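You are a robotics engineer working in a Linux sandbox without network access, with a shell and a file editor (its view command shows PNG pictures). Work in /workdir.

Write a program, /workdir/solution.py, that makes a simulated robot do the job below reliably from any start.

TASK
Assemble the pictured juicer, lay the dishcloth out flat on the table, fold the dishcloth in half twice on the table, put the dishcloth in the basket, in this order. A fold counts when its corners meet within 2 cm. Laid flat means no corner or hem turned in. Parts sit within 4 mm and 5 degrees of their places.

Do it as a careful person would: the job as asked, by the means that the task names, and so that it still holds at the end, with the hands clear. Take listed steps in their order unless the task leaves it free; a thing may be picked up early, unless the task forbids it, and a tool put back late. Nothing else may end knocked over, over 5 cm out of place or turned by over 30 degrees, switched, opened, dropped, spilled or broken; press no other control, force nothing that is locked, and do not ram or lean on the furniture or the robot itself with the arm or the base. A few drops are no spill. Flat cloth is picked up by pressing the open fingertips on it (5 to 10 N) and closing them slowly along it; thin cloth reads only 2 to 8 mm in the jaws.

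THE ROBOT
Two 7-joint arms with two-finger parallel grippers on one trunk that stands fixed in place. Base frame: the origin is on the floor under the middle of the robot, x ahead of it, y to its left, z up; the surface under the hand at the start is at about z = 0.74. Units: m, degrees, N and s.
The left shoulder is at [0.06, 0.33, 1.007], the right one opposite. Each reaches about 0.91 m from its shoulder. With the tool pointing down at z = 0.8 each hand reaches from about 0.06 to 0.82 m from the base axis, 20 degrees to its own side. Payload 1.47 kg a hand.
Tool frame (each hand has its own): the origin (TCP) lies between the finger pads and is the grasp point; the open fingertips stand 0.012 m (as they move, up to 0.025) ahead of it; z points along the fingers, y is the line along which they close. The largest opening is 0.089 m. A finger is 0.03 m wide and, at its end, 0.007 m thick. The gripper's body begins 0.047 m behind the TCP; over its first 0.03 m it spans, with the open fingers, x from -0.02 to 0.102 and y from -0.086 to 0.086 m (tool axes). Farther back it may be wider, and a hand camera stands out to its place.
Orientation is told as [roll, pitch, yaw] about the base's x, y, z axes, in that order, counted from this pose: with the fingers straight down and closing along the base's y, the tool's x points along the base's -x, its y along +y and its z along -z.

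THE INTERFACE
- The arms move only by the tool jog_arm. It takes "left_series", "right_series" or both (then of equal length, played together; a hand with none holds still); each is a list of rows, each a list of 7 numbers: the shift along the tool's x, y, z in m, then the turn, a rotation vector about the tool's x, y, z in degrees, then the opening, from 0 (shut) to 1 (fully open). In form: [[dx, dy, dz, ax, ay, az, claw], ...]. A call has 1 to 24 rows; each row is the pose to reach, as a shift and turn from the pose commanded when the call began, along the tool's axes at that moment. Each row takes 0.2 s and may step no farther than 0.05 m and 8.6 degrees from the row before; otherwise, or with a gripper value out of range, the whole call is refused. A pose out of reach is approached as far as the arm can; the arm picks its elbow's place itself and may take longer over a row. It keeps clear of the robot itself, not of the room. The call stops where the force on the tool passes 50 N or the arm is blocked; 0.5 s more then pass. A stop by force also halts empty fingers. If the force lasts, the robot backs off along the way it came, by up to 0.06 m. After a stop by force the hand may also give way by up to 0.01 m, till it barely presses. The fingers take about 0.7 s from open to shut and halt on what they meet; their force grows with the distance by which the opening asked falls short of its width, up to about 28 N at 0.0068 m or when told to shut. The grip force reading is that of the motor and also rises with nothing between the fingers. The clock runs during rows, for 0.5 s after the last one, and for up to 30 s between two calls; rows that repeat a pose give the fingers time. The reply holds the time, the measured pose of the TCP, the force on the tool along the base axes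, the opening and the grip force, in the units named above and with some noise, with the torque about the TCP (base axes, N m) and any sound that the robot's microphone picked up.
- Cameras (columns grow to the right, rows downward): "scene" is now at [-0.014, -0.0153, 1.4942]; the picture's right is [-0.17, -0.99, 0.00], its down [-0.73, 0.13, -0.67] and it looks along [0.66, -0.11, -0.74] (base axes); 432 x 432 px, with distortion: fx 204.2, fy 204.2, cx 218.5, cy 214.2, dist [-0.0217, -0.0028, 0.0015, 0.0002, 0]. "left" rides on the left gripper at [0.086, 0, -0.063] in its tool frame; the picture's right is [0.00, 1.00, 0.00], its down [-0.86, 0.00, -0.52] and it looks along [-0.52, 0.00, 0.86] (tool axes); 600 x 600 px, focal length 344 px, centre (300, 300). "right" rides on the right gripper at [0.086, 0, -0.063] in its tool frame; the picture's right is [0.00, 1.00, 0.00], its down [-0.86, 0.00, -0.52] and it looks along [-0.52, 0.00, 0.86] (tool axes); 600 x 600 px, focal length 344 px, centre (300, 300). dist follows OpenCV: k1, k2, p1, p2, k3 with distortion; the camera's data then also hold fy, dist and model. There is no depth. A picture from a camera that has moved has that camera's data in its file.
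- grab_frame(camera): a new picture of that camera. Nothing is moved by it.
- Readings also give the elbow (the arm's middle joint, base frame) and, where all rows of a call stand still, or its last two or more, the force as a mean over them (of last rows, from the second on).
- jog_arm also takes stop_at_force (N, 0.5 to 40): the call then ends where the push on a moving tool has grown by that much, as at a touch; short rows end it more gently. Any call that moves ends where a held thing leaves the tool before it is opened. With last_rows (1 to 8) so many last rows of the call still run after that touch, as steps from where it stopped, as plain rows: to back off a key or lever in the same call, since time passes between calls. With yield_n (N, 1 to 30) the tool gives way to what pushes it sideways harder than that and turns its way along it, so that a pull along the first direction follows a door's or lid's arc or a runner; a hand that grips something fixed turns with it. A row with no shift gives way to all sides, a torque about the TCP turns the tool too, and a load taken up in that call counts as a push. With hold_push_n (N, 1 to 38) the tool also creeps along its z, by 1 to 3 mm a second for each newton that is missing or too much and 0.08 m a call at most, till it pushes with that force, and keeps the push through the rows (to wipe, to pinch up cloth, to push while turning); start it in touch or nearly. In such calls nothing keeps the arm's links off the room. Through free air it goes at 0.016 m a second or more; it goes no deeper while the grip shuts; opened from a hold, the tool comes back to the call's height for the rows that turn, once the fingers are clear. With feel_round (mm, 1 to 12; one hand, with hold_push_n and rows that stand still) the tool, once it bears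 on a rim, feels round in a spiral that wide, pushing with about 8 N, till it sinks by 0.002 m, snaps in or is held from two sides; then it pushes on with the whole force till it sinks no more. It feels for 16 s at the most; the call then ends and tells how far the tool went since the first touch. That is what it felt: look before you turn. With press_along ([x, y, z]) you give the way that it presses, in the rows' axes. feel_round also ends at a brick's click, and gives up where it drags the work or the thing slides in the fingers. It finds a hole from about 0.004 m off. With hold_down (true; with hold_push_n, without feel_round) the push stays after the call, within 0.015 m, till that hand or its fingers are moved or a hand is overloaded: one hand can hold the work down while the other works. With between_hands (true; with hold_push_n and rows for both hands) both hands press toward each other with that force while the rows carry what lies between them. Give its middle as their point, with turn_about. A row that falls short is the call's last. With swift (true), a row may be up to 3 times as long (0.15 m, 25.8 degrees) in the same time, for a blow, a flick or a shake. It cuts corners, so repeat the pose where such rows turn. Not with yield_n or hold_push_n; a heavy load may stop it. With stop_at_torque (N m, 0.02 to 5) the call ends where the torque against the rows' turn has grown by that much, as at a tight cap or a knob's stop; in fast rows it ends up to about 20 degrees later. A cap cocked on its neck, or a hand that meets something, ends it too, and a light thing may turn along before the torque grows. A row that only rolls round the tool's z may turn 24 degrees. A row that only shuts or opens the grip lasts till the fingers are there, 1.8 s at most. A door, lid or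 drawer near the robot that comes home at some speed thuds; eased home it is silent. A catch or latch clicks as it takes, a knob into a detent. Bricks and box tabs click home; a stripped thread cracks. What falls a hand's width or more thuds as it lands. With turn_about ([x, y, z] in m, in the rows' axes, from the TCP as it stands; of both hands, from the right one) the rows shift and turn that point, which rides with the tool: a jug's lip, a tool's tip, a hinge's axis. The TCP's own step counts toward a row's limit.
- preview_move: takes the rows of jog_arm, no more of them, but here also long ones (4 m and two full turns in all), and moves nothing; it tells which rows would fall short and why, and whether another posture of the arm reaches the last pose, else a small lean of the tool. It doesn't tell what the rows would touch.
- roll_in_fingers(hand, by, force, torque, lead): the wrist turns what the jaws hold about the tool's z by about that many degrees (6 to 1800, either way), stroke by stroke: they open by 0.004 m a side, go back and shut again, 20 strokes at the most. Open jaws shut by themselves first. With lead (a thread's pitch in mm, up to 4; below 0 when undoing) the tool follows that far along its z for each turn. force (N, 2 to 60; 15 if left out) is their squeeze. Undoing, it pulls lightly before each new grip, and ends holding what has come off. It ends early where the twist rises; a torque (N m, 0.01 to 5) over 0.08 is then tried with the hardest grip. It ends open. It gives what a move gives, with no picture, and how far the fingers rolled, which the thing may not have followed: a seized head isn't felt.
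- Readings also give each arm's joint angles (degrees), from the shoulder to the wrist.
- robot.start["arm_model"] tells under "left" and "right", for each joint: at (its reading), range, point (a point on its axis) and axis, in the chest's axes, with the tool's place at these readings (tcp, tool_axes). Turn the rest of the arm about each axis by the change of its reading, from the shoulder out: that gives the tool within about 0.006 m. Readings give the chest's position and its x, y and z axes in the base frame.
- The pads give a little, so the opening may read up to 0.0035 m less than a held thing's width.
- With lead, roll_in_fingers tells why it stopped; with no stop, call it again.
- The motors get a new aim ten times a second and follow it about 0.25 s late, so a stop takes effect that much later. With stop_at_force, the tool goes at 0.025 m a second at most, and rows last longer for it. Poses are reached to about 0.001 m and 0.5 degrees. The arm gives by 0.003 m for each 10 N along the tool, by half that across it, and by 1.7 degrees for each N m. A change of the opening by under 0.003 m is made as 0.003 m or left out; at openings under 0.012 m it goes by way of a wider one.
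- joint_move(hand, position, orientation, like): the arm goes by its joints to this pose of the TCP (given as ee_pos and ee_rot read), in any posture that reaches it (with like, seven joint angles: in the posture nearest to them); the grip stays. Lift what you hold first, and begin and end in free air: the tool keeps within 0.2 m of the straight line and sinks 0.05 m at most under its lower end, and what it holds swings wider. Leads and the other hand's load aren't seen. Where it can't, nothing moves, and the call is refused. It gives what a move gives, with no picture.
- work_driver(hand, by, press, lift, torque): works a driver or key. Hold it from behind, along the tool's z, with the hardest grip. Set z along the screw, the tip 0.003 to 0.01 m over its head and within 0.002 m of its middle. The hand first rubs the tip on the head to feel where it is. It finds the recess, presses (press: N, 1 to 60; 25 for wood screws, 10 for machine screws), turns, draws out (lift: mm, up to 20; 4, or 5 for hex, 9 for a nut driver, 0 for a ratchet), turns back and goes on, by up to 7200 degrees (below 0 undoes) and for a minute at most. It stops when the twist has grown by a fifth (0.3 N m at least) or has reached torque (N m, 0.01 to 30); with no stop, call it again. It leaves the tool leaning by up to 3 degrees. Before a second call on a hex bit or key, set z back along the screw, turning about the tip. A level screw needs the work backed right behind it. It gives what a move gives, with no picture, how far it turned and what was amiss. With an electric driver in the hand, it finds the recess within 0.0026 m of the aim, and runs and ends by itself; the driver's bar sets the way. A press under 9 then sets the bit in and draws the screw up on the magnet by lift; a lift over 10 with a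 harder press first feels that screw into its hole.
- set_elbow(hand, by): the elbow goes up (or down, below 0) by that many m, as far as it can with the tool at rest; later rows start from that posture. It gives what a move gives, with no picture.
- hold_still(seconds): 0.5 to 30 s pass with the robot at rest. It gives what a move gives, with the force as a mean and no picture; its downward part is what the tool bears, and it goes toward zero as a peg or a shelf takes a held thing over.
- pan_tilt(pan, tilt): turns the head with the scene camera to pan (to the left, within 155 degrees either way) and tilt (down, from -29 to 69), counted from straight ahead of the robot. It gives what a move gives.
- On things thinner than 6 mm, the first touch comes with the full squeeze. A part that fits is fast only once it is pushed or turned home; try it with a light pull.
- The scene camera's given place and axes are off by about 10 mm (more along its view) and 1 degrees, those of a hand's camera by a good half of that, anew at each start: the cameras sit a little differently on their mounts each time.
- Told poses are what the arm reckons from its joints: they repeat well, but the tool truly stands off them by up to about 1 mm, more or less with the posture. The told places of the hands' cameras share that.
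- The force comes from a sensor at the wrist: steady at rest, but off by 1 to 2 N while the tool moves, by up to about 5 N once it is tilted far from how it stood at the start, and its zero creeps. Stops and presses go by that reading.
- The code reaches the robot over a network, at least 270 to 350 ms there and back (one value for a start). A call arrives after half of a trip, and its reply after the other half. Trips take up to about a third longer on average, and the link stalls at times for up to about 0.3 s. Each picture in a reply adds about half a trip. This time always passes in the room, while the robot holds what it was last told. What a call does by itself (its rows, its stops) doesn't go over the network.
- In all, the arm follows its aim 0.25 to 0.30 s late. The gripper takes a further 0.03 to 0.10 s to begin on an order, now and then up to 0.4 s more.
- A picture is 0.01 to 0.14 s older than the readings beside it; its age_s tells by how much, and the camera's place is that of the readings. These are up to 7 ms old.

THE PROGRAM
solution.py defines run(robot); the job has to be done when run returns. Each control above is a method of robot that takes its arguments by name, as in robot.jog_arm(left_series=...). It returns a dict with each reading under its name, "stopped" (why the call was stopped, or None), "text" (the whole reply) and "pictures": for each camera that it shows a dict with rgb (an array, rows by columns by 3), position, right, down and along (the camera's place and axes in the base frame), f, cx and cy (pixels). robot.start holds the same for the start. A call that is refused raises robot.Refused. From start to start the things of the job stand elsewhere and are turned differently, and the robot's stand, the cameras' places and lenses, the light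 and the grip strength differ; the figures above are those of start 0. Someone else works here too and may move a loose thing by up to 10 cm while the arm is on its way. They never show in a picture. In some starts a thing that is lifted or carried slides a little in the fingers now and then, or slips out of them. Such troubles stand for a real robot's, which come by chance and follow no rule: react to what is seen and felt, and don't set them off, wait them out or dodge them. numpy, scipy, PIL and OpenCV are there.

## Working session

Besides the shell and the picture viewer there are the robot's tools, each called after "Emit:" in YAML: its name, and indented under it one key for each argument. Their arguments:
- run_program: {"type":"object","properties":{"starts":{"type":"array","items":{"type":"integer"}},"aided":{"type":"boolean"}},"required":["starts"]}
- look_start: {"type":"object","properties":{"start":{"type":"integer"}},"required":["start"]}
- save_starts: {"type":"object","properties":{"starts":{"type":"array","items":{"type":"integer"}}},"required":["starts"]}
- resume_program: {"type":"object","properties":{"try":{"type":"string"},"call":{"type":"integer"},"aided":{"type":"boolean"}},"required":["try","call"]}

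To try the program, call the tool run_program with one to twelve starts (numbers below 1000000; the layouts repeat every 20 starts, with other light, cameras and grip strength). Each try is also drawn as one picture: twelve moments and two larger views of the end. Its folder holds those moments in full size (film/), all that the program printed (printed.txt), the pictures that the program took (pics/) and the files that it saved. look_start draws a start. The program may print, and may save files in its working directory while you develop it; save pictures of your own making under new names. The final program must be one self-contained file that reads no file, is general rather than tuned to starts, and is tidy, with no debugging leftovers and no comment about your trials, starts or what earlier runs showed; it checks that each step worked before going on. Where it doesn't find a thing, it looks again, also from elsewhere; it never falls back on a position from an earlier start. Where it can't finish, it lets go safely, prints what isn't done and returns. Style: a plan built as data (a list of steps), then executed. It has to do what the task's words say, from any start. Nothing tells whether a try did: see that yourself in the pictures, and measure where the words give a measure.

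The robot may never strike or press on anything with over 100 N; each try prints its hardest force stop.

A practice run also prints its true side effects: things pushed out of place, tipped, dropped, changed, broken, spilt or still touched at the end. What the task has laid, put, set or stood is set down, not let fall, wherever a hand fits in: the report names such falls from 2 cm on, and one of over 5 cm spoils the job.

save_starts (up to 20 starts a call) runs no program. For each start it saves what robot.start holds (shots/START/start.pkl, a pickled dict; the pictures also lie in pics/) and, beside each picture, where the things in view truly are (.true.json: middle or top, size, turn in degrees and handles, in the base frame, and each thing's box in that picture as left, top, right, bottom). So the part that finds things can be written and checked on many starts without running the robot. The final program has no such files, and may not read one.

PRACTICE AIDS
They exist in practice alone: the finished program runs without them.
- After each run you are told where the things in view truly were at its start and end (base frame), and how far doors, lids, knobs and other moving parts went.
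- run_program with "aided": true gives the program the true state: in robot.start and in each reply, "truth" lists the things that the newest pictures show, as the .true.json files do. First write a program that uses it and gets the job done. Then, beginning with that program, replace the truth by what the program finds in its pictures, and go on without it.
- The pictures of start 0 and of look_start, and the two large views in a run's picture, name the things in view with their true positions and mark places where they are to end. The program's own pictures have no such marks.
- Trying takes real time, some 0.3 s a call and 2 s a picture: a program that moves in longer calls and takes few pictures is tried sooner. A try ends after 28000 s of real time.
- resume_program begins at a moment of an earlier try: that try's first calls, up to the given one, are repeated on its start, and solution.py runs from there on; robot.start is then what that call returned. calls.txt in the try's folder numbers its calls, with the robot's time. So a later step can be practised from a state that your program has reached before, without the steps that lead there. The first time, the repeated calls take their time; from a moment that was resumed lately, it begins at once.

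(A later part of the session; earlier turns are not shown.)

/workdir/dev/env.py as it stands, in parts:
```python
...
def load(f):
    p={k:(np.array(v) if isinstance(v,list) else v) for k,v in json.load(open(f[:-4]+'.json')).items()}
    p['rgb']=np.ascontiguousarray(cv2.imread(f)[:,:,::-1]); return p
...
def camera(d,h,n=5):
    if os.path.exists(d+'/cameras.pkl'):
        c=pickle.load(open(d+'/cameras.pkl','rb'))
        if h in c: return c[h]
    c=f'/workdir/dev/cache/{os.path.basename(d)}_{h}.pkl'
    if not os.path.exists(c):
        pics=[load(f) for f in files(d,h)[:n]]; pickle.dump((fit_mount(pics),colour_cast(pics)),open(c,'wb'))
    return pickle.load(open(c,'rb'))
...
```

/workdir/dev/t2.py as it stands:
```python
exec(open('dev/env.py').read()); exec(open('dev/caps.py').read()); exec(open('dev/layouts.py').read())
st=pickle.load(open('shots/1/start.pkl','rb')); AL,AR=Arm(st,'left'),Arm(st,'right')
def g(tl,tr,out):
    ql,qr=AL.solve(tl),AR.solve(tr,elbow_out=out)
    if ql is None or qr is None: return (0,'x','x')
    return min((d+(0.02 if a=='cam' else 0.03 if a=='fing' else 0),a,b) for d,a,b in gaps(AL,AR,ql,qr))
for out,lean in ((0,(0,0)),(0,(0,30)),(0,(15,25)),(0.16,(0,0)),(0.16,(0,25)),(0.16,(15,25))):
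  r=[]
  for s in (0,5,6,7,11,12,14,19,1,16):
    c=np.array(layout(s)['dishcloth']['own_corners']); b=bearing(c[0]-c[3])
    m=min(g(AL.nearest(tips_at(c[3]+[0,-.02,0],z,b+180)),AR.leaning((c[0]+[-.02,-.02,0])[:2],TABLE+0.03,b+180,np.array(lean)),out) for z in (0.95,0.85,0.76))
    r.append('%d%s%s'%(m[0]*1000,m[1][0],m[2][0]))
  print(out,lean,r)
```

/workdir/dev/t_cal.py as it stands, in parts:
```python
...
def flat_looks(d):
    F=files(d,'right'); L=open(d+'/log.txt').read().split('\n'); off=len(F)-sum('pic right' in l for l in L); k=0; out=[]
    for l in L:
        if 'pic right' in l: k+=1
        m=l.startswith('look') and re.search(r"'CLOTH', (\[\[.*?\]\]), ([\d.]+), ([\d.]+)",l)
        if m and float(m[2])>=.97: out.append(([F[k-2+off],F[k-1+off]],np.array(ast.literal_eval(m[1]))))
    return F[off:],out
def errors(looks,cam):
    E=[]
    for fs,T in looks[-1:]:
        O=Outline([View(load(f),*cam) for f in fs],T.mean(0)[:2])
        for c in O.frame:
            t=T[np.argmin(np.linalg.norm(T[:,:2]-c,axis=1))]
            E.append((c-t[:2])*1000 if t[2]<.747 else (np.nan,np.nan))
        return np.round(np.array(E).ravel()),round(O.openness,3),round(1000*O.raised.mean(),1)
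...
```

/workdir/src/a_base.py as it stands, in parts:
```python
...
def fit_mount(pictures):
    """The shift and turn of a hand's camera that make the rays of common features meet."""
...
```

```bash
cd /workdir; cat dev/hook.py; cat dev/looks.py; cat dev/t_cal.py; cat /tmp/t2.py; cat dev/env.py
```

```text
# ---- practice-only logging ----
import pickle, time, traceback, sys
np.set_printoptions(precision=4, suppress=True, linewidth=200)
LOG = open("log.txt", "w", buffering=1)
NAMES={'stand':'juicer stand','cup':'juice cup','strainer':'pip strainer','sieve':'pulp sieve','lime cone':'lime cone','lemon cone':'lemon cone','dome':'dust dome','grip':'dome grip'}
def log(*a): print(' '.join(map(str,a)).replace('np.float64','').replace('array','').replace('Sighting',''), file=LOG)
class Spy:
    def __init__(s, robot):
        s._r = robot; s.start = robot.start; s.Refused = robot.Refused; s.n = 0; s.truth = {}; s.t = 0; s.hist=[]; s.t0=time.time(); s.note(robot.start)
    def note(s, r):
        for t in r.get('truth') or []: s.truth[t['name']] = t
        if r.get('truth'): s.hist.append((s.n, r['truth'], {k:v for k,v in r.items() if k.endswith(('ee_pos','ee_rot','width','time_s'))}))
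    def __getattr__(s, name):
        f = getattr(s._r, name)
        def call(**kw):
            keep_state(s.n)
            try: r = f(**kw)
            except s.Refused as e:
                s.n += 1; log(f'  #{s.n} {name} REFUSED', e); raise
            s.n += 1; s.note(r); s.t = r.get('time_s', s.t)
            if name == 'grab_frame': log(f'  #{s.n} pic', kw['camera']); return r
            hs = [h for h in HANDS if h + '_series' in kw or kw.get('hand') == h] or ['left']
            o = {k: v for k, v in kw.items() if k not in ('left_series', 'right_series', 'position', 'orientation', 'like', 'hand', 'press_along')}
            extra = [l.replace('out of reach, approached as far as the arm can', 'OOR') for l in r['text'].split('\n') if not l.startswith(('left_', 'right_', 'time_s', 'chest', 'head', 'truth')) and l.strip() and 'stops so far' not in l and 'all rows' not in l.lower() and 'joints allow' not in l]
            log(f'  #{s.n} {s.t} {name[:5]}', len(kw.get(hs[0] + '_series', [])), o or '', *[f"{h[0]} {r[h+'_ee_pos']} {r[h+'_ee_rot']} F{r.get(h+'_mean force', r[h+'_wrist_force'])} w{r[h+'_grip_width']}" for h in hs], 'STOP ' + r['stopped'].split('; the commanded')[0].replace('the force on the tool changed by as much as was asked','force') if r['stopped'] else '', ' | '.join(l for l in extra if not (r['stopped'] and l[:15] in r['stopped']))[:300], {k:v for k,v in r.items() if k not in s.start and k not in ('truth','stopped','text') and 'mean' not in k and 'allow' not in k and 'stopped' not in k and 'reach' not in k and k not in ('heard','stops so far')} or '')
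            return r
        return call
    def foot(s, part):
        t = s.truth.get(NAMES[part.name])
        if not t: return None
        c = np.array([*t['centre'][:2], t['foot_top_z'][0]])
        if part.name == 'cup': c[:2] -= 0.018 * toward(t['yaw'])
        return c, t['tilt'], t['yaw']
real_run = run
def run(robot):
    global SPY
    SPY = Spy(robot)
    try: experiment(SPY)
    except Exception:
        log(traceback.format_exc()); print(traceback.format_exc().strip().split('\n')[-1][:200])
    finally:
        keep_state(SPY.n); pickle.dump(STATES, open('states.pkl', 'wb'))
        pickle.dump(SPY.hist, open('truth.pkl', 'wb'))
        if BODIES: pickle.dump(BODIES[0].cameras, open('cameras.pkl', 'wb'))
        log('wall', round(time.time() - SPY.t0), 'sim', SPY.t)
BODIES = []
_init = Body.__init__
def _init2(self, robot): _init(self, robot); BODIES.append(self)
Body.__init__ = _init2
def _cloth(s):
    t = s.truth.get('dishcloth')
    return t and ('CLOTH', t['own_corners'], t['lies_open'], t['top_z'])
def _outline(s, o):
    return ('OUT area %.4f whole %d askew %.0f' % (o.openness * CLOTH_SIZE.prod(), o.whole, o.askew), [(*np.round(c.place, 3).tolist(), round(float(c.quality), 2)) for c in o.corners], s.cloth())
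Spy.cloth, Spy.outline = _cloth, _outline
def fake_juicer(robot, b):
    J = Juicer(b); t = robot.truth['juicer stand']
    J.seen[STAND] = Sighting(np.r_[t['centre'][:2], TABLE]); J.level = lambda: 0.973
    return J
STANDS = [[0.383, -0.042], [0.458, 0.15], [0.43, 0.047], [0.431, 0.0], [0.409, 0.132], [0.329, 0.007], [0.442, -0.045], [0.309, -0.029], [0.386, 0.048], [0.295, 0.149], [0.317, 0.143], [0.308, -0.037], [0.337, -0.003], [0.338, 0.189], [0.407, -0.016], [0.445, 0.125], [0.491, 0.149], [0.384, 0.125], [0.344, 0.033], [0.413, 0.077]]
def layout_index(robot):
    return int(np.argmin(np.linalg.norm(np.array(STANDS) - robot.truth['juicer stand']['centre'][:2], axis=1)))
def real_juicer(robot, b):
    J = Juicer(b); J.search(); J.true_up(); J.level = lambda: 0.973
    return J
STATES = {}; LIVE = {}
def _track(cls):
    init = cls.__init__
    def init2(self, *a): init(self, *a); LIVE[cls.__name__] = self
    cls.__init__ = init2
for _c in (Body, Juicer, Cloth): _track(_c)
def _plain(v):
    if isinstance(v, dict): return ('dict', [(_plain(k), _plain(x)) for k, x in v.items()])
    if isinstance(v, (list, tuple)): return (type(v).__name__, [_plain(x) for x in v])
    if isinstance(v, Part): return ('part', v.name)
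    if isinstance(v, Fitting): return ('fitting', v.part.name)
    if isinstance(v, (Arm, Sighting, Outline, Corner, Basket, Pinch, Hem)): return ('obj', type(v).__name__, _plain(dict(v.__dict__)))
    return ('raw', v)
def _live(v):
    if v[0] == 'dict': return {_live(k): _live(x) for k, x in v[1]}
    if v[0] in ('list', 'tuple'): return {'list': list, 'tuple': tuple}[v[0]](map(_live, v[1]))
    if v[0] == 'fitting': return next(f for f in FITTINGS if f.part.name == v[1])
    if v[0] == 'part': return next(p for p in PARTS if p.name == v[1])
    if v[0] == 'obj': o = object.__new__(globals()[v[1]]); o.__dict__.update(_live(v[2])); return o
    return v[1]
def keep_state(n):
    with suppress(Exception): STATES[n] = pickle.dumps({k: _plain({a: x for a, x in o.__dict__.items() if not callable(x) and a not in ('robot', 'body', 'juicer', 'views', 'level', 'reading')}) for k, o in LIVE.items()})
def restored(robot):
    import base64, zlib
    n, blob = pickle.loads(zlib.decompress(base64.b64decode(STATE))); st = pickle.loads(blob); robot.n = n
    b, J, C = (object.__new__(c) for c in (Body, Juicer, Cloth))
    for o in (b, J, C): o.__dict__.update(_live(st[type(o).__name__])); LIVE[type(o).__name__] = o
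    b.robot, b.reading, J.body, J.views, C.body, C.juicer = robot, robot.start, b, [], b, J
    if len(J.stack) < 8: J.level = lambda: 0.973
    BODIES.append(b)
    return b, J, C
SNAP = []
def _snap(s):
    for cam in SNAP: s.grab_frame(camera=cam)
Spy.snap = _snap
def true_corners(): return np.array(SPY.truth['dishcloth']['own_corners'])
def try_pinch(b, C, hand, spot, inward, yaw, inner, opening, lean, force, steps=12):
    yaw = yaw + wrap(bearing(across(inward)) - yaw, 180)
    tool = tips_at(spot + (inner - opening / 2) * inward, TABLE + 0.0006, yaw, lean * inward, opening)
    b.move(hand, np.r_[shifted(tool, z=0.04), opening], shifted(tool, z=0.012), step=0.02, wait=1)
    shares = np.r_[np.zeros(7), np.linspace(0, 1, steps)]
    C.rub(hand, b.aim[hand], np.outer(shares, opening / 2 * inward), opening * (1 - shares), force)
    lifted = shifted(tool, opening / 2 * inward, 0.012)
    for _ in range(2):
        if not b.move(hand, np.r_[lifted, 0], wait=1): break
    C.pinches[hand] = Pinch(tips_at(spot + (inner - PINCH_OPENING / 2) * inward, TABLE, yaw, (0, 0), PINCH_OPENING), inward, spot)
    return lifted
"""looks.py RUN [starts]: top-down crop of every look() of the right camera"""
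exec(open('/workdir/dev/env.py').read())
import re
run=int(sys.argv[1]); ims=[]; sel=[a for a in sys.argv[2:] if a.isdigit()]; last=[int(a) for a in sys.argv[2:] if a[0]=='-']
for d in sorted(glob.glob(f'/workdir/runs/{run:03d}_start*')):
    if sel and d.split('start')[1] not in sel: continue
    F=files(d,'right'); cam=camera(d,'right'); k=0; idx=[]
    for l in open(d+'/log.txt'):
        if 'pic right' in l: k+=1; n=re.match(r'  #(\d+)',l)[1]
        if l.startswith('look'): idx.append((k-1,n))
    off=len(F)-k
    for i,n in (idx[last[0]:] if last else idx):
        V=[View(load(F[j+off]),*cam) for j in (i-1,i)]
        try: O=Outline(V,(0.45,-0.3))
        except Trouble: continue
        half=max(0.13,np.ptp(O.points,axis=0).max()*0.62); im=draw_outline(O,V[0],half=half,step=half/200)
        cv2.putText(im,'%s @%s %.2f'%(d.split('start')[1],n,O.openness),(5,16),0,.6,(255,255,255),2); ims.append(im)
sheet(ims,cols=5 if len(ims)>8 else 4,size=300 if len(ims)>8 else 340)
exec(open('/workdir/dev/env.py').read())
import re,ast
def flat_looks(d):
    F=files(d,'right'); L=open(d+'/log.txt').read().split('\n'); off=len(F)-sum('pic right' in l for l in L); k=0; out=[]
    for l in L:
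        if 'pic right' in l: k+=1
        m=l.startswith('look') and re.search(r"'CLOTH', (\[\[.*?\]\]), ([\d.]+), ([\d.]+)",l)
        if m and float(m[2])>=.97: out.append(([F[k-2+off],F[k-1+off]],np.array(ast.literal_eval(m[1]))))
    return F[off:],out
def errors(looks,cam):
    E=[]
    for fs,T in looks[-1:]:
        O=Outline([View(load(f),*cam) for f in fs],T.mean(0)[:2])
        for c in O.frame:
            t=T[np.argmin(np.linalg.norm(T[:,:2]-c,axis=1))]
            E.append((c-t[:2])*1000 if t[2]<.747 else (np.nan,np.nan))
        return np.round(np.array(E).ravel()),round(O.openness,3),round(1000*O.raised.mean(),1)
if __name__=='__main__':
  for run in sys.argv[1:]:
    for d in sorted(glob.glob(f'/workdir/runs/{int(run):03d}_start*')):
        F,looks=flat_looks(d)
        if looks: print(d[-12:],*errors(looks,camera(d,'right')))
import sys; sys.argv=['x']
exec(open('/workdir/dev/t_cal.py').read().split("if __name__")[0])
src=open('/workdir/src/a_base.py').read(); i=src.index('def fit_mount'); j=src.index('class Map')
exec(src[i:j].replace('''    return mount
''','''        print('   gate',gate,good.sum(),len(good),np.round(mount*[1e3,1e3,1e3,1,1,1],2),np.round(1e3*np.median(abs(meet(mount)[0][good])),2))
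    return mount
'''))
for d in ['/workdir/runs/059_start126','/workdir/runs/059_start132','/workdir/runs/056_start106']:
    F,looks=flat_looks(d); print(d); cam=camera(d,'right')
    for n in (6,10):
        m=fit_mount([load(f) for f in F[:n]]); 
        if looks: print(n,errors(looks[:3],(m,cam[1])))
ims=[load(f)['rgb'] for f in flat_looks('/workdir/runs/059_start126')[0][:10]]
sheet(ims,cols=5,size=300)
import glob, json, os, pickle, sys, time
for _f in sorted(glob.glob('/workdir/src/*.py')): exec(compile(open(_f).read(),_f,'exec'))
def log(*a): pass
class SPY:
    foot=staticmethod(lambda p:None)
np.set_printoptions(precision=4,suppress=True,linewidth=170)
def load(f):
    p={k:(np.array(v) if isinstance(v,list) else v) for k,v in json.load(open(f[:-4]+'.json')).items()}
    p['rgb']=np.ascontiguousarray(cv2.imread(f)[:,:,::-1]); return p
def files(d,h): return [f for f in sorted(glob.glob(d+f'/pics/*_{h}.png'),key=lambda s:int(os.path.basename(s).split('_')[0])) if not os.path.basename(f).startswith('000_')]
def camera(d,h,n=5):
    if os.path.exists(d+'/cameras.pkl'):
        c=pickle.load(open(d+'/cameras.pkl','rb'))
        if h in c: return c[h]
    c=f'/workdir/dev/cache/{os.path.basename(d)}_{h}.pkl'
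    if not os.path.exists(c):
        pics=[load(f) for f in files(d,h)[:n]]; pickle.dump((fit_mount(pics),colour_cast(pics)),open(c,'wb'))
    return pickle.load(open(c,'rb'))
def views(d,h):
    c=camera(d,h); return [View(load(f),*c) for f in files(d,h)]
def sheet(ims,out='/workdir/v/m.png',cols=4,size=None):
    ims=[np.ascontiguousarray(i if i.ndim==3 else np.dstack([i]*3)).astype(np.uint8) for i in ims]
    if size: ims=[cv2.resize(i,(size,int(size*i.shape[0]/i.shape[1])),interpolation=cv2.INTER_AREA if size<i.shape[1] else cv2.INTER_CUBIC) for i in ims]
    H=max(i.shape[0] for i in ims); W=max(i.shape[1] for i in ims)
    ims=[np.pad(i,((0,H-i.shape[0]),(0,W-i.shape[1]),(0,0))) for i in ims]
    cols=min(cols,len(ims))
    while len(ims)%cols: ims.append(ims[0]*0)
    cv2.imwrite(out,np.vstack([np.hstack(ims[i:i+cols]) for i in range(0,len(ims),cols)])[:,:,::-1])
NAMES={'stand':'juicer stand','cup':'juice cup','strainer':'pip strainer','sieve':'pulp sieve','lime':'lime cone','lemon':'lemon cone','dome':'dust dome','grip':'dome grip'}
def true_foot(t):
    c=np.array([*t['centre'][:2],t['foot_top_z'][0]])
    if t['name']=='juice cup': c[:2]-=0.018*toward(t['yaw'])
    return c

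def truth0(d):
    T={}
    for n,tr,*_ in pickle.load(open(d+'/truth.pkl','rb')):
        for t in tr: T.setdefault(t['name'],t)
    return T
KEY={p:NAMES[p.name.split()[0]] for p in PARTS}
if os.path.exists('/workdir/v/m.png'): os.remove('/workdir/v/m.png')
def draw_outline(O,view,half=0.25,step=0.0012,truth=None,centre=None):
    g=Map(O.centre if centre is None else centre,half,step); im=np.clip(g.of(view,view.rgb,0.742)[::-1,::-1]*1.25,0,255).astype(np.uint8).copy()
    P=lambda p:tuple(int(round(v)) for v in (g.xy.shape[0]-1-(np.array(p[:2])-g.origin)/g.step)[::-1])
    for p,r in zip(O.points,O.raised): cv2.circle(im,P(p),0,(255,255,0) if r<0.004 else (0,0,255),-1)
    for c in O.corners:
        cv2.line(im,P(c.place),P(c.place+.03*c.onward),(0,255,0),1); cv2.line(im,P(c.place),P(c.place+.03*c.backward),(255,255,255),1); cv2.putText(im,'%.2f'%c.quality,P(c.place),0,.5,(0,0,0),2)
    for i,c in enumerate(truth or []): cv2.circle(im,P(c),3,(0,255,255),1)
    return im
```

```bash
cd /workdir; grep -n -E "STEP|TROUBLE|frame|far |side|SLIP|iron|draw|nudge|shows" runs/059_start130/log.txt | cut -c1-220 | sed -n 1,140p
```

```text
1:STEP find the juicer's parts
24:STEP true up the left camera
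33:STEP fit the cup
58:STEP fit the strainer
81:STEP fit the sieve
105:STEP fit the lime cone
124:  #81 191.5 jog_a 4 {'hold_push_n': 9, 'feel_round': 5} l [0.3202, 0.1425, 0.8537] [0.0, 0.0, 92.2] F[-1.41, 0.76, 5.2] w0.0379 STOP stopped in row 4 (left hand): it sank and bears again, or is held from two sides th
140:STEP fit the lemon cone
170:STEP fit the dome
195:STEP fit the grip
218:  #148 347.9 jog_a 4 {'hold_push_n': 9, 'feel_round': 5} l [0.3231, 0.1414, 0.9244] [0.0, -6.7, 92.8] F[-1.6, -0.55, 5.93] w0.0281 STOP stopped in row 4 (left hand): it sank and bears again, or is held from two sides
233:STEP find the dishcloth and the basket
251:STEP lay the dishcloth out flat
264:frame [-0.1743 -0.0306 -0.2437 -0.0296] [0.0162 0.0224 0.0041 0.0048] 0.0156
265:frame [-0.1743 -0.0306 -0.2437 -0.0296] [0.0162 0.0224 0.0041 0.0048] 0.0156
266:far None None
267:side 0.679 [ 0.334  -0.0754] 0 [ 0.5545 -0.2176] 0 0.47949165255039533 False
317:frame [-0.0157 -0.0021 -0.0225 -0.0023] [0.0001 0.0018 0.003  0.0017] 0.0044
318:frame [-0.0157 -0.0021 -0.0225 -0.0023] [0.0001 0.0018 0.003  0.0017] 0.0044
319:far None (([ 0.5408, -0.0909]), ([ 0.5378, -0.4101]), (0.6088971908489799), True)
364:frame [-0.0234  0.0036  0.0027 -0.0099] [0.0008 0.0033 0.0044 0.0061] 0.0047
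365:frame [-0.0234  0.0036  0.0027 -0.0099] [0.0008 0.0033 0.0044 0.0061] 0.0047
366:far None (([ 0.5275, -0.08  ]), ([ 0.5435, -0.3905]), (0.5074550071239107), True)
411:frame [-0.0031  0.0005 -0.0063 -0.0003] [0.0015 0.0011 0.0027 0.0009] 0.0022
412:frame [-0.0031  0.0005 -0.0063 -0.0003] [0.0015 0.0011 0.0027 0.0009] 0.0022
413:STEP fold the dishcloth once
416:shows 236 1.0
419:shows 189 1.0
440:frame [-0.0073  0.0016  0.0024  0.0024] [0.0015 0.0005 0.0062 0.006 ] 0.0046
441:STEP turn the dishcloth to the table's edge
444:shows 243 1.0
459:shows 195 0.9538461538461539
478:frame [ 0.1332 -0.2286  0.174  -0.25  ] [0.0005 0.0095 0.0307 0.0158] 0.0484
481:shows 201 1.0
494:frame [ 0.1262 -0.2152  0.1437 -0.2525] [0.0005 0.0054 0.0238 0.0147] 0.0528
497:shows 208 1.0
510:frame [ 0.1002 -0.2535  0.1142 -0.2478] [0.003  0.     0.0049 0.005 ] 0.0057
511:TROUBLE the dishcloth does not lie straight at the table's edge
512:STEP let go and look again
524:frame [-0.1488 -0.004  -0.1344  0.0013] [0.0029 0.0006 0.0054 0.0048] 0.0054
525:frame [ 0.1002 -0.253   0.1146 -0.2477] [0.0029 0.0006 0.0054 0.0048] 0.0054
526:frame [-0.1488 -0.151  -0.1344 -0.1457] [0.0029 0.0006 0.0054 0.0048] 0.0054
527:STEP lay the dishcloth out flat
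540:frame [-0.1481 -0.1513 -0.1341 -0.1456] [0.0032 0.0004 0.005  0.0053] 0.0056
541:frame [-0.1481 -0.1513 -0.1341 -0.1456] [0.0032 0.0004 0.005  0.0053] 0.0056
542:far None None
543:draw [ 0.5767 -0.4013]
579:frame [-0.0009 -0.1375 -0.0215 -0.1714] [0.025  0.0101 0.0129 0.011 ] 0.0193
580:frame [-0.0009 -0.1375 -0.0215 -0.1714] [0.025  0.0101 0.0129 0.011 ] 0.0193
581:far None None
582:side 0.337 [ 0.4101 -0.0414] 0 [ 0.4441 -0.4283] 0 0.4382589015691831 True
625:frame [-0.0068 -0.141  -0.0006 -0.1574] [0.0069 0.0013 0.0129 0.0095] 0.0084
626:frame [-0.0068 -0.141  -0.0006 -0.1574] [0.0069 0.0013 0.0129 0.0095] 0.0084
627:far top layer False
628:side 0.403 [ 0.2202 -0.0481] 0 [ 0.2453 -0.434 ] 0 0.48777706953026034 True
671:frame [ 0.0022 -0.1774 -0.0071 -0.156 ] [0.0174 0.005  0.0137 0.0145] 0.0165
672:frame [ 0.0022 -0.1774 -0.0071 -0.156 ] [0.0174 0.005  0.0137 0.0145] 0.0165
673:far None None
674:side 0.294 [ 0.2967 -0.0476] 0 [ 0.2675 -0.4346] 0 0.7707957728137942 True
718:frame [-0.0016 -0.1722 -0.0056 -0.1458] [0.0145 0.0036 0.0219 0.0161] 0.0172
719:frame [-0.0016 -0.1722 -0.0056 -0.1458] [0.0145 0.0036 0.0219 0.0161] 0.0172
720:draw [ 0.3874 -0.0744]
750:frame [ 0.0422 -0.1529 -0.0786 -0.0864] [0.1196 0.0022 0.0006 0.004 ] 0.0583
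751:frame [ 0.0422 -0.1529 -0.0786 -0.0864] [0.1196 0.0022 0.0006 0.004 ] 0.0583
752:far None None
753:side 0.312 [ 0.4325 -0.0523] 0 [ 0.4498 -0.3705] 0 0.8440204963398262 True
796:frame [-0.0173 -0.1764 -0.0155 -0.0804] [0.0051 0.0007 0.0005 0.0292] 0.0193
797:frame [-0.0173 -0.1764 -0.0155 -0.0804] [0.0051 0.0007 0.0005 0.0292] 0.0193
798:far None None
799:side 0.27 [ 0.2493 -0.0524] 0 [ 0.2148 -0.4217] 0 0.3475018039598954 True
843:frame [ 0.0108 -0.2007 -0.0303 -0.0037] [0.0172 0.005  0.0004 0.0137] 0.022
844:frame [ 0.0108 -0.2007 -0.0303 -0.0037] [0.0172 0.005  0.0004 0.0137] 0.022
845:far None None
846:side 0.58 [ 0.5351 -0.1546] 0 [ 0.3626 -0.452 ] 0 0.45794377843009154 True
890:far None None
891:side 0.602 [ 0.4705 -0.1604] 0 [ 0.3544 -0.4182] 0 0.5217101276778502 True
935:frame [ 0.0545 -0.0433 -0.1924 -0.0889] [0.001  0.0222 0.0017 0.0029] 0.0398
936:frame [ 0.0545 -0.0433 -0.1924 -0.0889] [0.001  0.0222 0.0017 0.0029] 0.0398
937:far top layer False
938:side 0.175 [ 0.2714 -0.0296] 0 [ 0.4753 -0.1624] 0 0.9388408709043023 False
985:frame [-0.043  -0.1463 -0.0032 -0.0664] [0.0074 0.0007 0.0237 0.0069] 0.021
986:frame [-0.043  -0.1463 -0.0032 -0.0664] [0.0074 0.0007 0.0237 0.0069] 0.021
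987:far None None
988:side 0.308 [ 0.5428 -0.0429] 0 [ 0.4881 -0.4355] 0 0.1867772823305288 True
1017:TROUBLE the dishcloth does not lie flat
1018:STEP let go and look again
1026:STEP lay the dishcloth out flat
```

```bash
cd /workdir; python3 dev/looks.py 59 130; sed -n 438,512p runs/059_start130/log.txt | cut -c1-330
```

```text
  #306 pic right
look ('OUT area 0.0585 whole 1 askew 1', [(0.3, -0.438, 0.77), (0.447, -0.439, 0.74), (0.442, -0.044, 0.84), (0.294, -0.049, 0.68)], ('CLOTH', [[0.302, -0.046, 0.741], [0.303, -0.432, 0.741], [0.302, -0.436, 0.75], [0.295, -0.05, 0.746]], 0.52, 0.751))
frame [-0.0073  0.0016  0.0024  0.0024] [0.0015 0.0005 0.0062 0.006 ] 0.0046
STEP turn the dishcloth to the table's edge
  #307 716.1 jog_a 10  r [0.3755, -0.344, 0.8473] [-0.2, -0.1, -179.5] F[0.3, -0.2, 1.1] w0.0499   
  #308 pic right
shows 243 1.0
  #309 718.3 jog_a 4  r [0.3749, -0.344, 0.7752] [-0.2, -0.2, -179.5] F[0.3, -0.3, 0.9] w0.0499   
  #310 721.2 jog_a 10 {'hold_push_n': 4} r [0.3753, -0.344, 0.7678] [-0.2, -0.2, -179.5] F[0.44, -0.31, 0.96] w0.0499   
  #311 726.8 jog_a 24 {'hold_push_n': 4} r [0.2611, -0.5403, 0.7649] [-0.2, -0.2, 89.9] F[1.0, 1.0, 4.6] w0.0499   
  #312 728.1 jog_a 2  r [0.2605, -0.54, 0.8235] [-0.1, 0.1, 89.7] F[0.6, -0.3, 0.9] w0.0499   
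slid ('CLOTH', [[0.402, -0.274, 0.741], [0.183, -0.503, 0.741], [0.177, -0.503, 0.749], [0.395, -0.275, 0.746]], 0.47, 0.782)
  #313 730.7 jog_a 9  r [0.2614, -0.5407, 1.0996] [-0.1, 0.1, 89.9] F[0.5, -0.2, 0.7] w0.0499   
  #314 733.9 joint 0  r [0.3366, -0.5898, 1.0998] [-0.2, 16.0, 179.9] F[1.6, -0.5, 1.3] w0.0499   
  #315 735.9 jog_a 3  r [0.3367, -0.5898, 1.1001] [-0.2, 16.0, 179.9] F[1.48, -0.49, 1.36] w0.0888   
  #316 pic right
  #317 738.9 joint 0  r [0.4329, -0.4303, 1.0706] [0.0, 0.0, 179.8] F[0.2, -0.4, 1.0] w0.0888   
  #318 pic right
look ('OUT area 0.0522 whole 1 askew -44', [(0.237, -0.636, 0.75), (0.348, -0.564, 0.05), (0.514, -0.362, 0.84), (0.392, -0.274, 0.57), (0.172, -0.503, 0.78)], ('CLOTH', [[0.402, -0.274, 0.741], [0.183, -0.503, 0.741], [0.177, -0.503, 0.749], [0.395, -0.275, 0.746]], 0.47, 0.782))
  #319 744.9 jog_a 21  r [0.3079, -0.4315, 0.8474] [0.1, -0.1, 44.8] F[0.3, -0.3, 0.8] w0.0504   
  #320 pic right
shows 195 0.9538461538461539
  #321 747.1 jog_a 4  r [0.3082, -0.4321, 0.7751] [0.0, -0.1, 44.9] F[0.2, -0.2, 1.0] w0.0504   
  #322 750.0 jog_a 10 {'hold_push_n': 4} r [0.308, -0.4321, 0.7683] [0.0, -0.1, 44.9] F[0.31, -0.31, 1.03] w0.0504   
  #323 755.7 jog_a 24 {'hold_push_n': 4} r [0.4728, -0.5413, 0.7648] [-0.2, 0.1, 89.9] F[-0.7, 0.0, 3.6] w0.0504   
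  #324 757.1 jog_a 2  r [0.4726, -0.5402, 0.8238] [-0.2, 0.1, 89.9] F[0.3, -0.4, 1.1] w0.0504   
slid ('CLOTH', [[0.427, -0.359, 0.741], [0.344, -0.615, 0.741], [0.339, -0.619, 0.746], [0.423, -0.369, 0.742]], 0.4, 0.782)
  #325 760.5 jog_a 9  r [0.4732, -0.5401, 1.0992] [-0.1, 0.0, 90.0] F[0.1, -0.3, 1.2] w0.0504   
  #326 763.7 joint 0  r [0.2886, -0.5389, 1.0992] [-0.1, 16.1, 180.0] F[1.5, -0.8, 1.6] w0.0504   
  #327 765.6 jog_a 3  r [0.2887, -0.5388, 1.0992] [-0.1, 16.1, 179.9] F[1.49, -0.64, 1.55] w0.0888   
  #328 pic right
  #329 768.7 joint 0  r [0.385, -0.3795, 1.0716] [0.1, 0.0, 179.8] F[0.4, -0.4, 0.9] w0.0888   
  #330 pic right
look ('OUT area 0.0425 whole 0 askew -18', [(0.338, -0.619, 0.84), (0.368, -0.662, 0.23), (0.502, -0.657, 0.27), (0.554, -0.542, 0.06), (0.564, -0.37, 0.85), (0.424, -0.361, 0.63)], ('CLOTH', [[0.427, -0.359, 0.741], [0.344, -0.615, 0.741], [0.339, -0.619, 0.746], [0.423, -0.369, 0.742]], 0.4, 0.782))
  #331 771.7 jog_a 3  r [0.3862, -0.3783, 1.0997] [0.1, -0.1, 179.8] F[0.2, -0.4, 1.0] w0.0888   
  #332 773.5 joint 0  r [0.4228, -0.5962, 1.0995] [-0.3, 15.8, -179.9] F[1.6, -0.9, 1.2] w0.0888   
  #333 pic right
  #334 775.6 joint 0  r [0.5196, -0.4351, 1.0709] [0.1, 0.0, 179.9] F[0.1, -0.6, 1.0] w0.0888   
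  #335 pic right
look ('OUT area 0.0430 whole 1 askew -19', [(0.337, -0.619, 0.85), (0.369, -0.663, 0.22), (0.504, -0.655, 0.2), (0.558, -0.523, 0.06), (0.57, -0.37, 0.81), (0.425, -0.361, 0.63)], ('CLOTH', [[0.427, -0.359, 0.741], [0.344, -0.615, 0.741], [0.339, -0.619, 0.746], [0.423, -0.369, 0.742]], 0.4, 0.782))
frame [ 0.1332 -0.2286  0.174  -0.25  ] [0.0005 0.0095 0.0307 0.0158] 0.0484
  #336 780.6 jog_a 17  r [0.4444, -0.4913, 0.8474] [0.1, 0.0, 77.0] F[0.4, -0.5, 1.3] w0.0499   
  #337 pic right
shows 201 1.0
  #338 782.8 jog_a 4  r [0.4445, -0.4912, 0.7744] [0.1, 0.0, 77.0] F[0.0, -0.3, 0.8] w0.0499   
  #339 785.7 jog_a 10 {'hold_push_n': 4} r [0.4443, -0.4911, 0.7669] [0.1, 0.0, 77.0] F[0.23, -0.42, 1.11] w0.0499   
  #340 788.1 jog_a 8 {'hold_push_n': 4} r [0.473, -0.5404, 0.7646] [-0.3, -0.2, 89.9] F[-0.3, 0.5, 3.5] w0.0504   
  #341 789.5 jog_a 2  r [0.4732, -0.5395, 0.8239] [0.0, 0.0, 89.9] F[0.3, -0.4, 1.1] w0.0499   
slid ('CLOTH', [[0.433, -0.389, 0.741], [0.357, -0.632, 0.741], [0.351, -0.638, 0.746], [0.43, -0.4, 0.743]], 0.37, 0.779)
  #342 792.2 jog_a 9  r [0.4729, -0.5403, 1.099] [0.0, 0.0, 89.9] F[0.5, -0.5, 0.5] w0.0499   
  #343 795.3 joint 0  r [0.4222, -0.5955, 1.0998] [-0.1, 16.3, 180.0] F[1.3, -0.8, 1.3] w0.0499   
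  #344 797.2 jog_a 3  r [0.4223, -0.5953, 1.0998] [-0.1, 16.2, 179.9] F[1.33, -0.77, 1.36] w0.0888   
  #345 pic right
  #346 799.4 joint 0  r [0.5195, -0.435, 1.0709] [0.1, 0.1, -179.8] F[0.3, -0.4, 0.7] w0.0888   
  #347 pic right
look ('OUT area 0.0403 whole 1 askew -18', [(0.364, -0.664, 0.24), (0.483, -0.67, 0.08), (0.532, -0.658, 0.23), (0.571, -0.55, 0.06), (0.577, -0.391, 0.85), (0.431, -0.392, 0.6), (0.349, -0.638, 0.7)], ('CLOTH', [[0.433, -0.389, 0.741], [0.357, -0.632, 0.741], [0.351, -0.638, 0.746], [0.43, -0.4, 0.743]], 0.37, 0.779))
frame [ 0.1262 -0.2152  0.1437 -0.2525] [0.0005 0.0054 0.0238 0.0147] 0.0528
  #348 804.4 jog_a 16  r [0.4612, -0.5083, 0.8475] [-0.1, 0.0, 80.6] F[0.2, -0.2, 1.2] w0.0496   
  #349 pic right
shows 208 1.0
  #350 806.6 jog_a 4  r [0.4619, -0.5083, 0.7741] [-0.1, 0.0, 80.5] F[0.2, -0.5, 0.9] w0.0496   
  #351 809.5 jog_a 10 {'hold_push_n': 4} r [0.4606, -0.5085, 0.7671] [-0.1, 0.1, 80.6] F[0.29, -0.36, 1.07] w0.0496   
  #352 811.9 jog_a 8 {'hold_push_n': 4} r [0.4733, -0.5398, 0.7647] [-0.2, 0.0, 90.1] F[-0.3, 0.8, 4.7] w0.0499   
  #353 813.2 jog_a 2  r [0.4717, -0.54, 0.8228] [0.1, -0.1, 89.9] F[0.0, -0.4, 0.6] w0.0496   
slid ('CLOTH', [[0.434, -0.409, 0.741], [0.45, -0.653, 0.611], [0.449, -0.665, 0.605], [0.431, -0.42, 0.745]], 0.35, 0.756)
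  #354 816.0 jog_a 9  r [0.4731, -0.54, 1.1005] [0.0, 0.0, 90.0] F[0.0, -0.5, 1.3] w0.0496   
  #355 819.2 joint 0  r [0.4376, -0.6109, 1.1] [0.1, 16.0, 179.9] F[1.4, -0.7, 1.4] w0.0496   
  #356 821.0 jog_a 3  r [0.4376, -0.6108, 1.1] [0.1, 16.0, 179.8] F[1.44, -0.67, 1.45] w0.0888   
  #357 pic right
  #358 823.1 joint 0  r [0.5346, -0.4505, 1.0711] [0.0, -0.1, 179.9] F[0.1, -0.4, 0.9] w0.0888   
  #359 pic right
look ('OUT area 0.0368 whole 1 askew 4', [(0.449, -0.659, 0.78), (0.593, -0.66, 0.64), (0.577, -0.401, 0.85), (0.431, -0.412, 0.58)], ('CLOTH', [[0.434, -0.409, 0.741], [0.449, -0.655, 0.612], [0.449, -0.665, 0.605], [0.431, -0.42, 0.745]], 0.35, 0.756))
frame [ 0.1002 -0.2535  0.1142 -0.2478] [0.003  0.     0.0049 0.005 ] 0.0057
TROUBLE the dishcloth does not lie straight at the table's edge
STEP let go and look again
```

View /workdir/v/m.png

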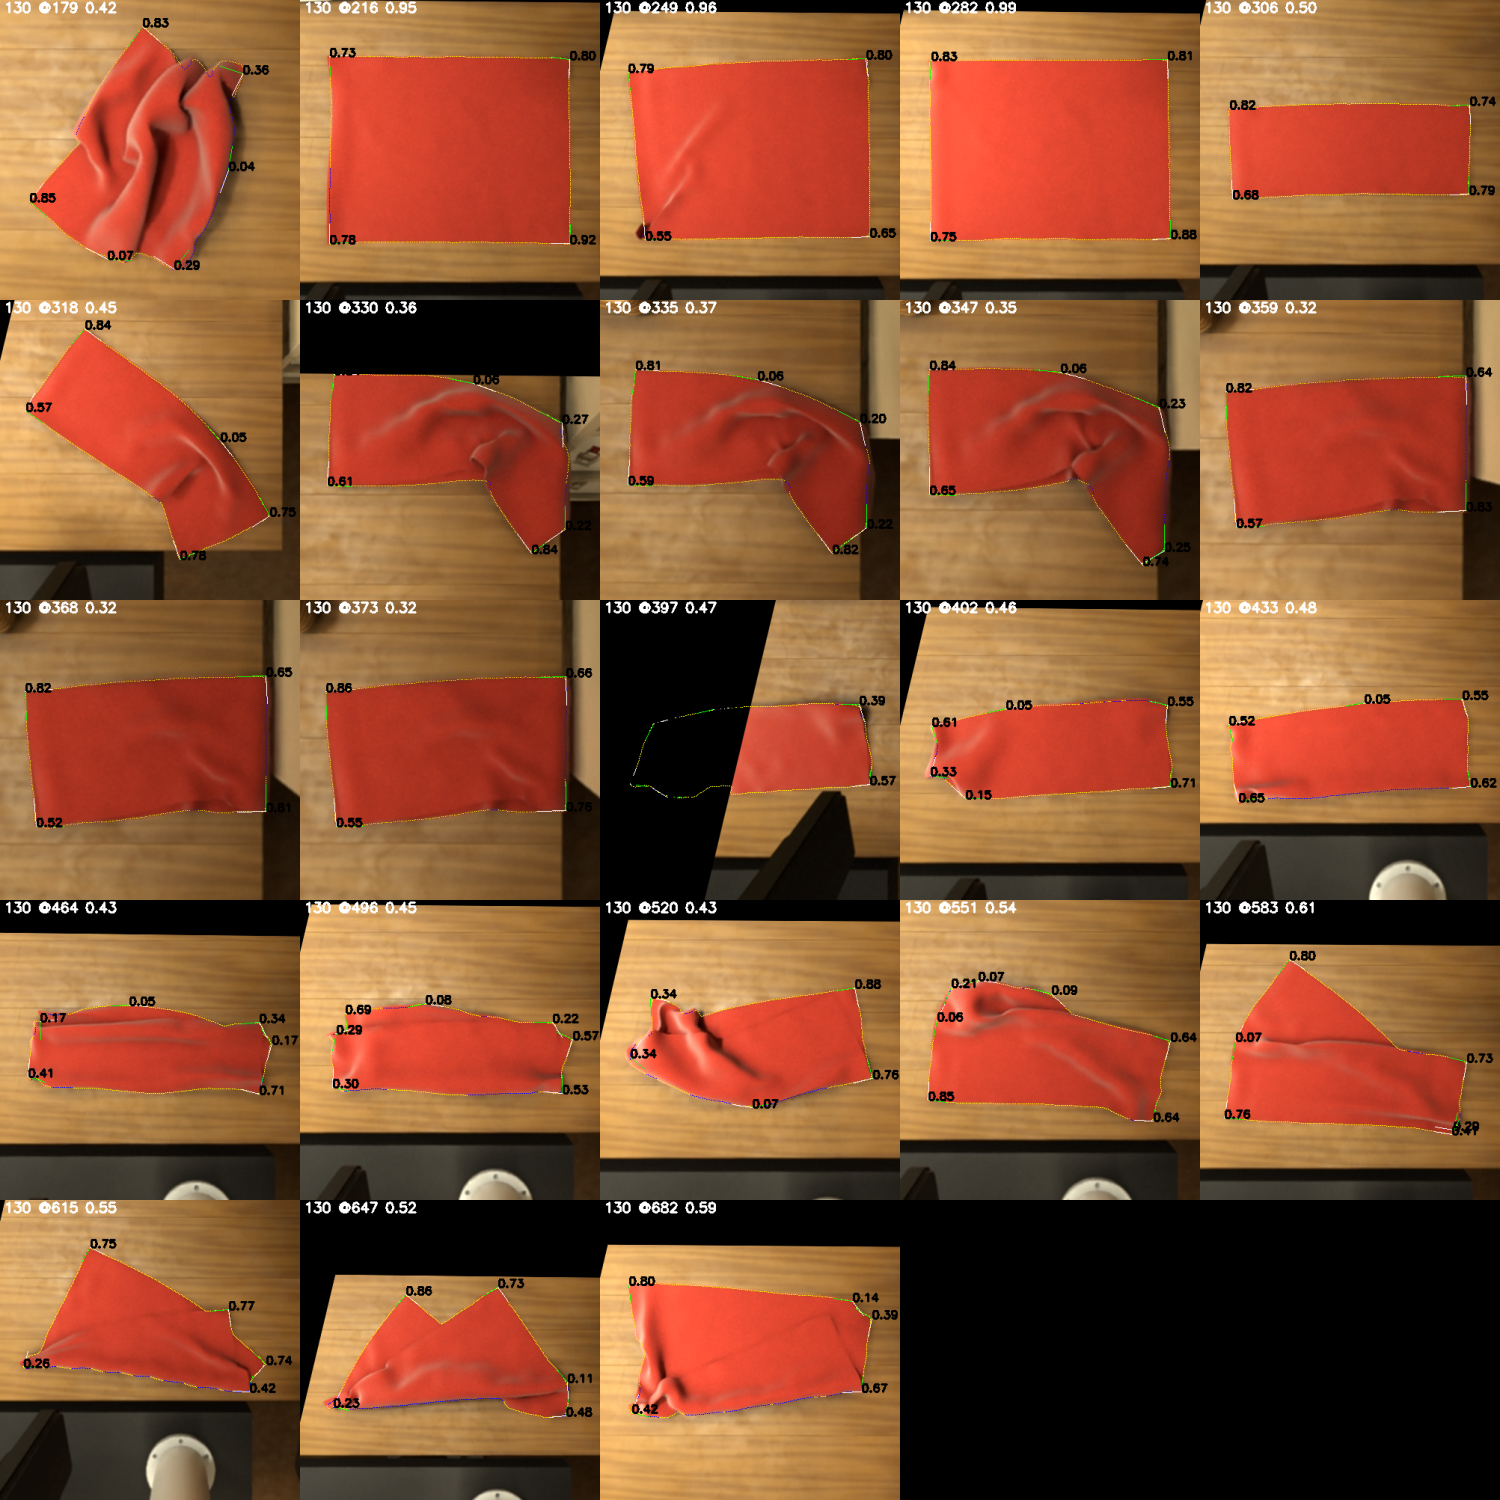

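```bash
cd /workdir; cat > /tmp/t3.py <<'E'
import sys; sys.argv=['x']
exec(open('/workdir/dev/t_cal.py').read().split("if __name__")[0])
src=open('/workdir/src/a_base.py').read(); i=src.index('def fit_mount'); j=src.index('class Map')
exec(src[i:j].replace('''    return mount
''','''    global INFO; INFO=(int(good.sum()),len(good))
    return mount
'''))
for d in sorted(glob.glob('/workdir/runs/059_start*')+glob.glob('/workdir/runs/056_start*')):
    F,looks=flat_looks(d)
    if not looks: continue
    cam=camera(d,'right'); out=[]
    for n in (6,10):
        t=time.time(); m=fit_mount([load(f) for f in F[:n]]); t=time.time()-t
        e=errors(looks,(m,cam[1])); out.append(f'{n}: {INFO} {t:.1f}s max {np.nanmax(abs(e[0])):.0f} rms {np.sqrt(np.nanmean(e[0]**2)):.1f} open {e[1]} raised {e[2]}')
    print(d[-12:],' | '.join(out))
E
python3 /tmp/t3.py
```

```text
056_start100 6: (427, 1029) 1.0s max 3 rms 1.6 open 1.0 raised 1.4 | 10: (622, 1955) 1.6s max 2 rms 1.3 open 0.999 raised 1.4
056_start102 6: (218, 637) 0.9s max 4 rms 2.2 open 1.011 raised 1.7 | 10: (454, 2320) 1.9s max 3 rms 2.0 open 1.009 raised 1.5
056_start105 6: (635, 1197) 0.9s max 2 rms 1.4 open 1.0 raised 1.6 | 10: (1021, 2348) 1.8s max 2 rms 1.4 open 1.0 raised 1.5
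056_start107 6: (515, 1433) 1.3s max 6 rms 2.5 open 0.998 raised 1.5 | 10: (774, 3098) 2.7s max 6 rms 2.8 open 0.999 raised 1.6
056_start109 6: (194, 629) 1.1s max 3 rms 2.2 open 1.003 raised 1.6 | 10: (488, 2467) 2.4s max 2 rms 1.7 open 1.003 raised 1.6
056_start111 6: (613, 1265) 1.2s max 4 rms 2.3 open 0.995 raised 1.6 | 10: (1029, 2597) 2.0s max 3 rms 1.8 open 0.991 raised 1.5
056_start112 6: (355, 797) 0.9s max 3 rms 2.4 open 0.988 raised 1.7 | 10: (564, 1575) 1.7s max 2 rms 1.2 open 0.99 raised 1.5
056_start114 6: (228, 496) 0.8s max 3 rms 2.4 open 0.988 raised 1.4 | 10: (332, 1144) 1.5s max 3 rms 2.5 open 0.989 raised 1.4
056_start119 6: (302, 901) 1.2s max 3 rms 1.9 open 0.983 raised 1.5 | 10: (917, 3507) 2.8s max 3 rms 1.9 open 1.002 raised 1.3
059_start121 6: (150, 592) 1.1s max 5 rms 2.4 open 1.001 raised 1.5 | 10: (407, 1569) 1.5s max 6 rms 2.6 open 1.003 raised 1.6
059_start123 6: (242, 680) 0.9s max 4 rms 2.5 open 1.007 raised 1.3 | 10: (539, 1811) 1.7s max 4 rms 1.9 open 1.001 raised 1.3
059_start124 6: (342, 913) 1.0s max 4 rms 2.2 open 0.983 raised 1.9 | 10: (769, 2249) 1.9s max 4 rms 2.4 open 0.984 raised 1.9
059_start126 6: (301, 805) 1.0s max 16 rms 7.4 open 0.891 raised 4.3 | 10: (466, 1825) 1.8s max 16 rms 7.6 open 0.929 raised 2.4
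059_start130 6: (492, 1220) 1.1s max 2 rms 1.1 open 0.989 raised 1.5 | 10: (1215, 2827) 1.9s max 2 rms 1.2 open 0.995 raised 1.3
059_start132 6: (528, 1151) 1.1s max 6 rms 3.4 open 1.008 raised 2.2 | 10: (650, 2241) 1.9s max 4 rms 2.7 open 1.003 raised 1.7
059_start133 6: (197, 620) 1.0s max 3 rms 1.5 open 0.996 raised 1.5 | 10: (574, 1895) 1.7s max 3 rms 1.5 open 0.996 raised 1.5
059_start134 6: (367, 1128) 0.9s max 3 rms 2.0 open 0.993 raised 1.9 | 10: (585, 2199) 1.6s max 3 rms 2.0 open 0.993 raised 1.9
059_start136 6: (164, 581) 0.8s max 3 rms 1.8 open 0.996 raised 1.5 | 10: (537, 1904) 1.5s max 3 rms 1.8 open 0.996 raised 1.5
059_start137 6: (156, 484) 1.0s max 3 rms 2.3 open 0.992 raised 2.2 | 10: (399, 1341) 1.7s max 3 rms 2.3 open 0.994 raised 2.3
059_start138 6: (396, 875) 1.0s max 4 rms 2.1 open 1.0 raised 1.4 | 10: (694, 1832) 1.9s max 4 rms 2.2 open 1.0 raised 1.5
```

```bash
cd /workdir; grep -n -B22 -A6 "held up at the table" runs/059_start132/log.txt | cut -c1-300 | head -50
```

```text
461-  #323 pic right
462-basket 0.8607397079467773 Basket(centre=([ 0.826, -0.398]), yaw=-93)
463-nudge Basket(centre=([ 0.74 , -0.398]), yaw=-100)
464-  #324 758.5 jog_a 20  r [0.724, -0.3926, 0.873] [-0.1, -0.2, 87.1] F[0.0, -0.4, 0.2] w0.0341   
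465-  #325 762.6 jog_a 3 {'stop_at_force': 6} r [0.7232, -0.3923, 0.7922] [0.0, -0.3, 87.1] F[-0.1, -0.2, 0.1] w0.0341   
466-  #326 766.0 jog_a 6  r [0.7237, -0.3925, 0.7921] [0.0, -0.3, 86.8] F[0.1, -0.46, 0.2] w0.0052   
467-rim 0.0052
468-  #327 770.3 jog_a 17  r [0.6384, -0.3802, 0.792] [-0.2, 0.2, 80.2] F[1.0, 0.0, 0.0] w0.0048   
469-  #328 772.9 jog_a 5  r [0.6383, -0.3803, 0.7919] [-0.1, 0.2, 80.2] F[0.0, -0.17, 0.05] w0.0341   
470-  #329 774.3 jog_a 2  r [0.6388, -0.3794, 0.8518] [-0.1, 0.2, 80.1] F[-0.2, 0.0, 0.1] w0.0341   
471-  #330 776.8 jog_a 8  r [0.6378, -0.3801, 1.0881] [-0.1, 0.3, 80.0] F[0.1, -0.1, -0.5] w0.0341   
472-  #331 780.2 joint 0  r [0.723, -0.4777, 1.0886] [-0.1, 41.1, 180.0] F[0.7, 0.4, 0.7] w0.0341   
473-  #332 782.2 jog_a 3  r [0.7231, -0.478, 1.0896] [-0.1, 41.1, 179.9] F[0.69, 0.2, 0.38] w0.0884   
474-  #333 pic right
475-  #334 785.3 joint 0  r [0.6936, -0.3186, 1.079] [-0.2, 46.2, 179.8] F[1.0, 0.0, 0.4] w0.0884   
476-  #335 pic right
477-basket 0.8476263284683228 Basket(centre=([ 0.744, -0.402]), yaw=-99)
478-aside 0.022 (4, 30)
479-  #336 791.6 jog_a 19  r [0.1966, -0.5301, 0.8094] [-45.1, -0.1, 90.6] F[1.0, -0.2, 0.9] w0.0855   
480-  #337 pic right
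481-  #338 795.9 jog_a 15  r [0.2504, -0.5294, 0.7606] [-44.9, 0.0, 90.6] F[1.2, 0.4, 0.4] w0.0855  right hand OOR: row 14 (row 14: the arm would meet the robot's body; short by 0.009 m and 0.0 degrees) 
482-  #339 799.0 jog_a 11  r [0.1972, -0.5304, 0.8099] [-45.0, 0.0, 90.5] F[0.9, 0.6, 0.4] w0.0855   
483:TROUBLE the right hand is held up at the table's edge
484-STEP let go and look again
485-  #340 801.5 jog_a 3  l [0.3, 0.5505, 1.1202] [0.1, 0.0, -180.0] F[-0.27, 0.08, 0.39] w0.0416   
486-  #341 802.7 joint 0  l [0.3, 0.5505, 1.1202] [0.1, 0.0, -180.0] F[-0.2, 0.2, 0.5] w0.0416   
487-  #342 805.0 jog_a 3  r [0.1965, -0.5293, 0.8099] [-45.1, 0.0, 90.5] F[0.8, 0.46, 0.42] w0.0855   
488-  #343 808.0 jog_a 10  r [0.1966, -0.5298, 1.1199] [-45.0, 0.0, 90.4] F[0.8, 0.3, 0.3] w0.0855   
489-  #344 810.3 joint 0  r [0.3003, -0.5498, 1.1199] [-0.1, -0.3, -179.8] F[-0.5, -0.1, 0.1] w0.0855   
```

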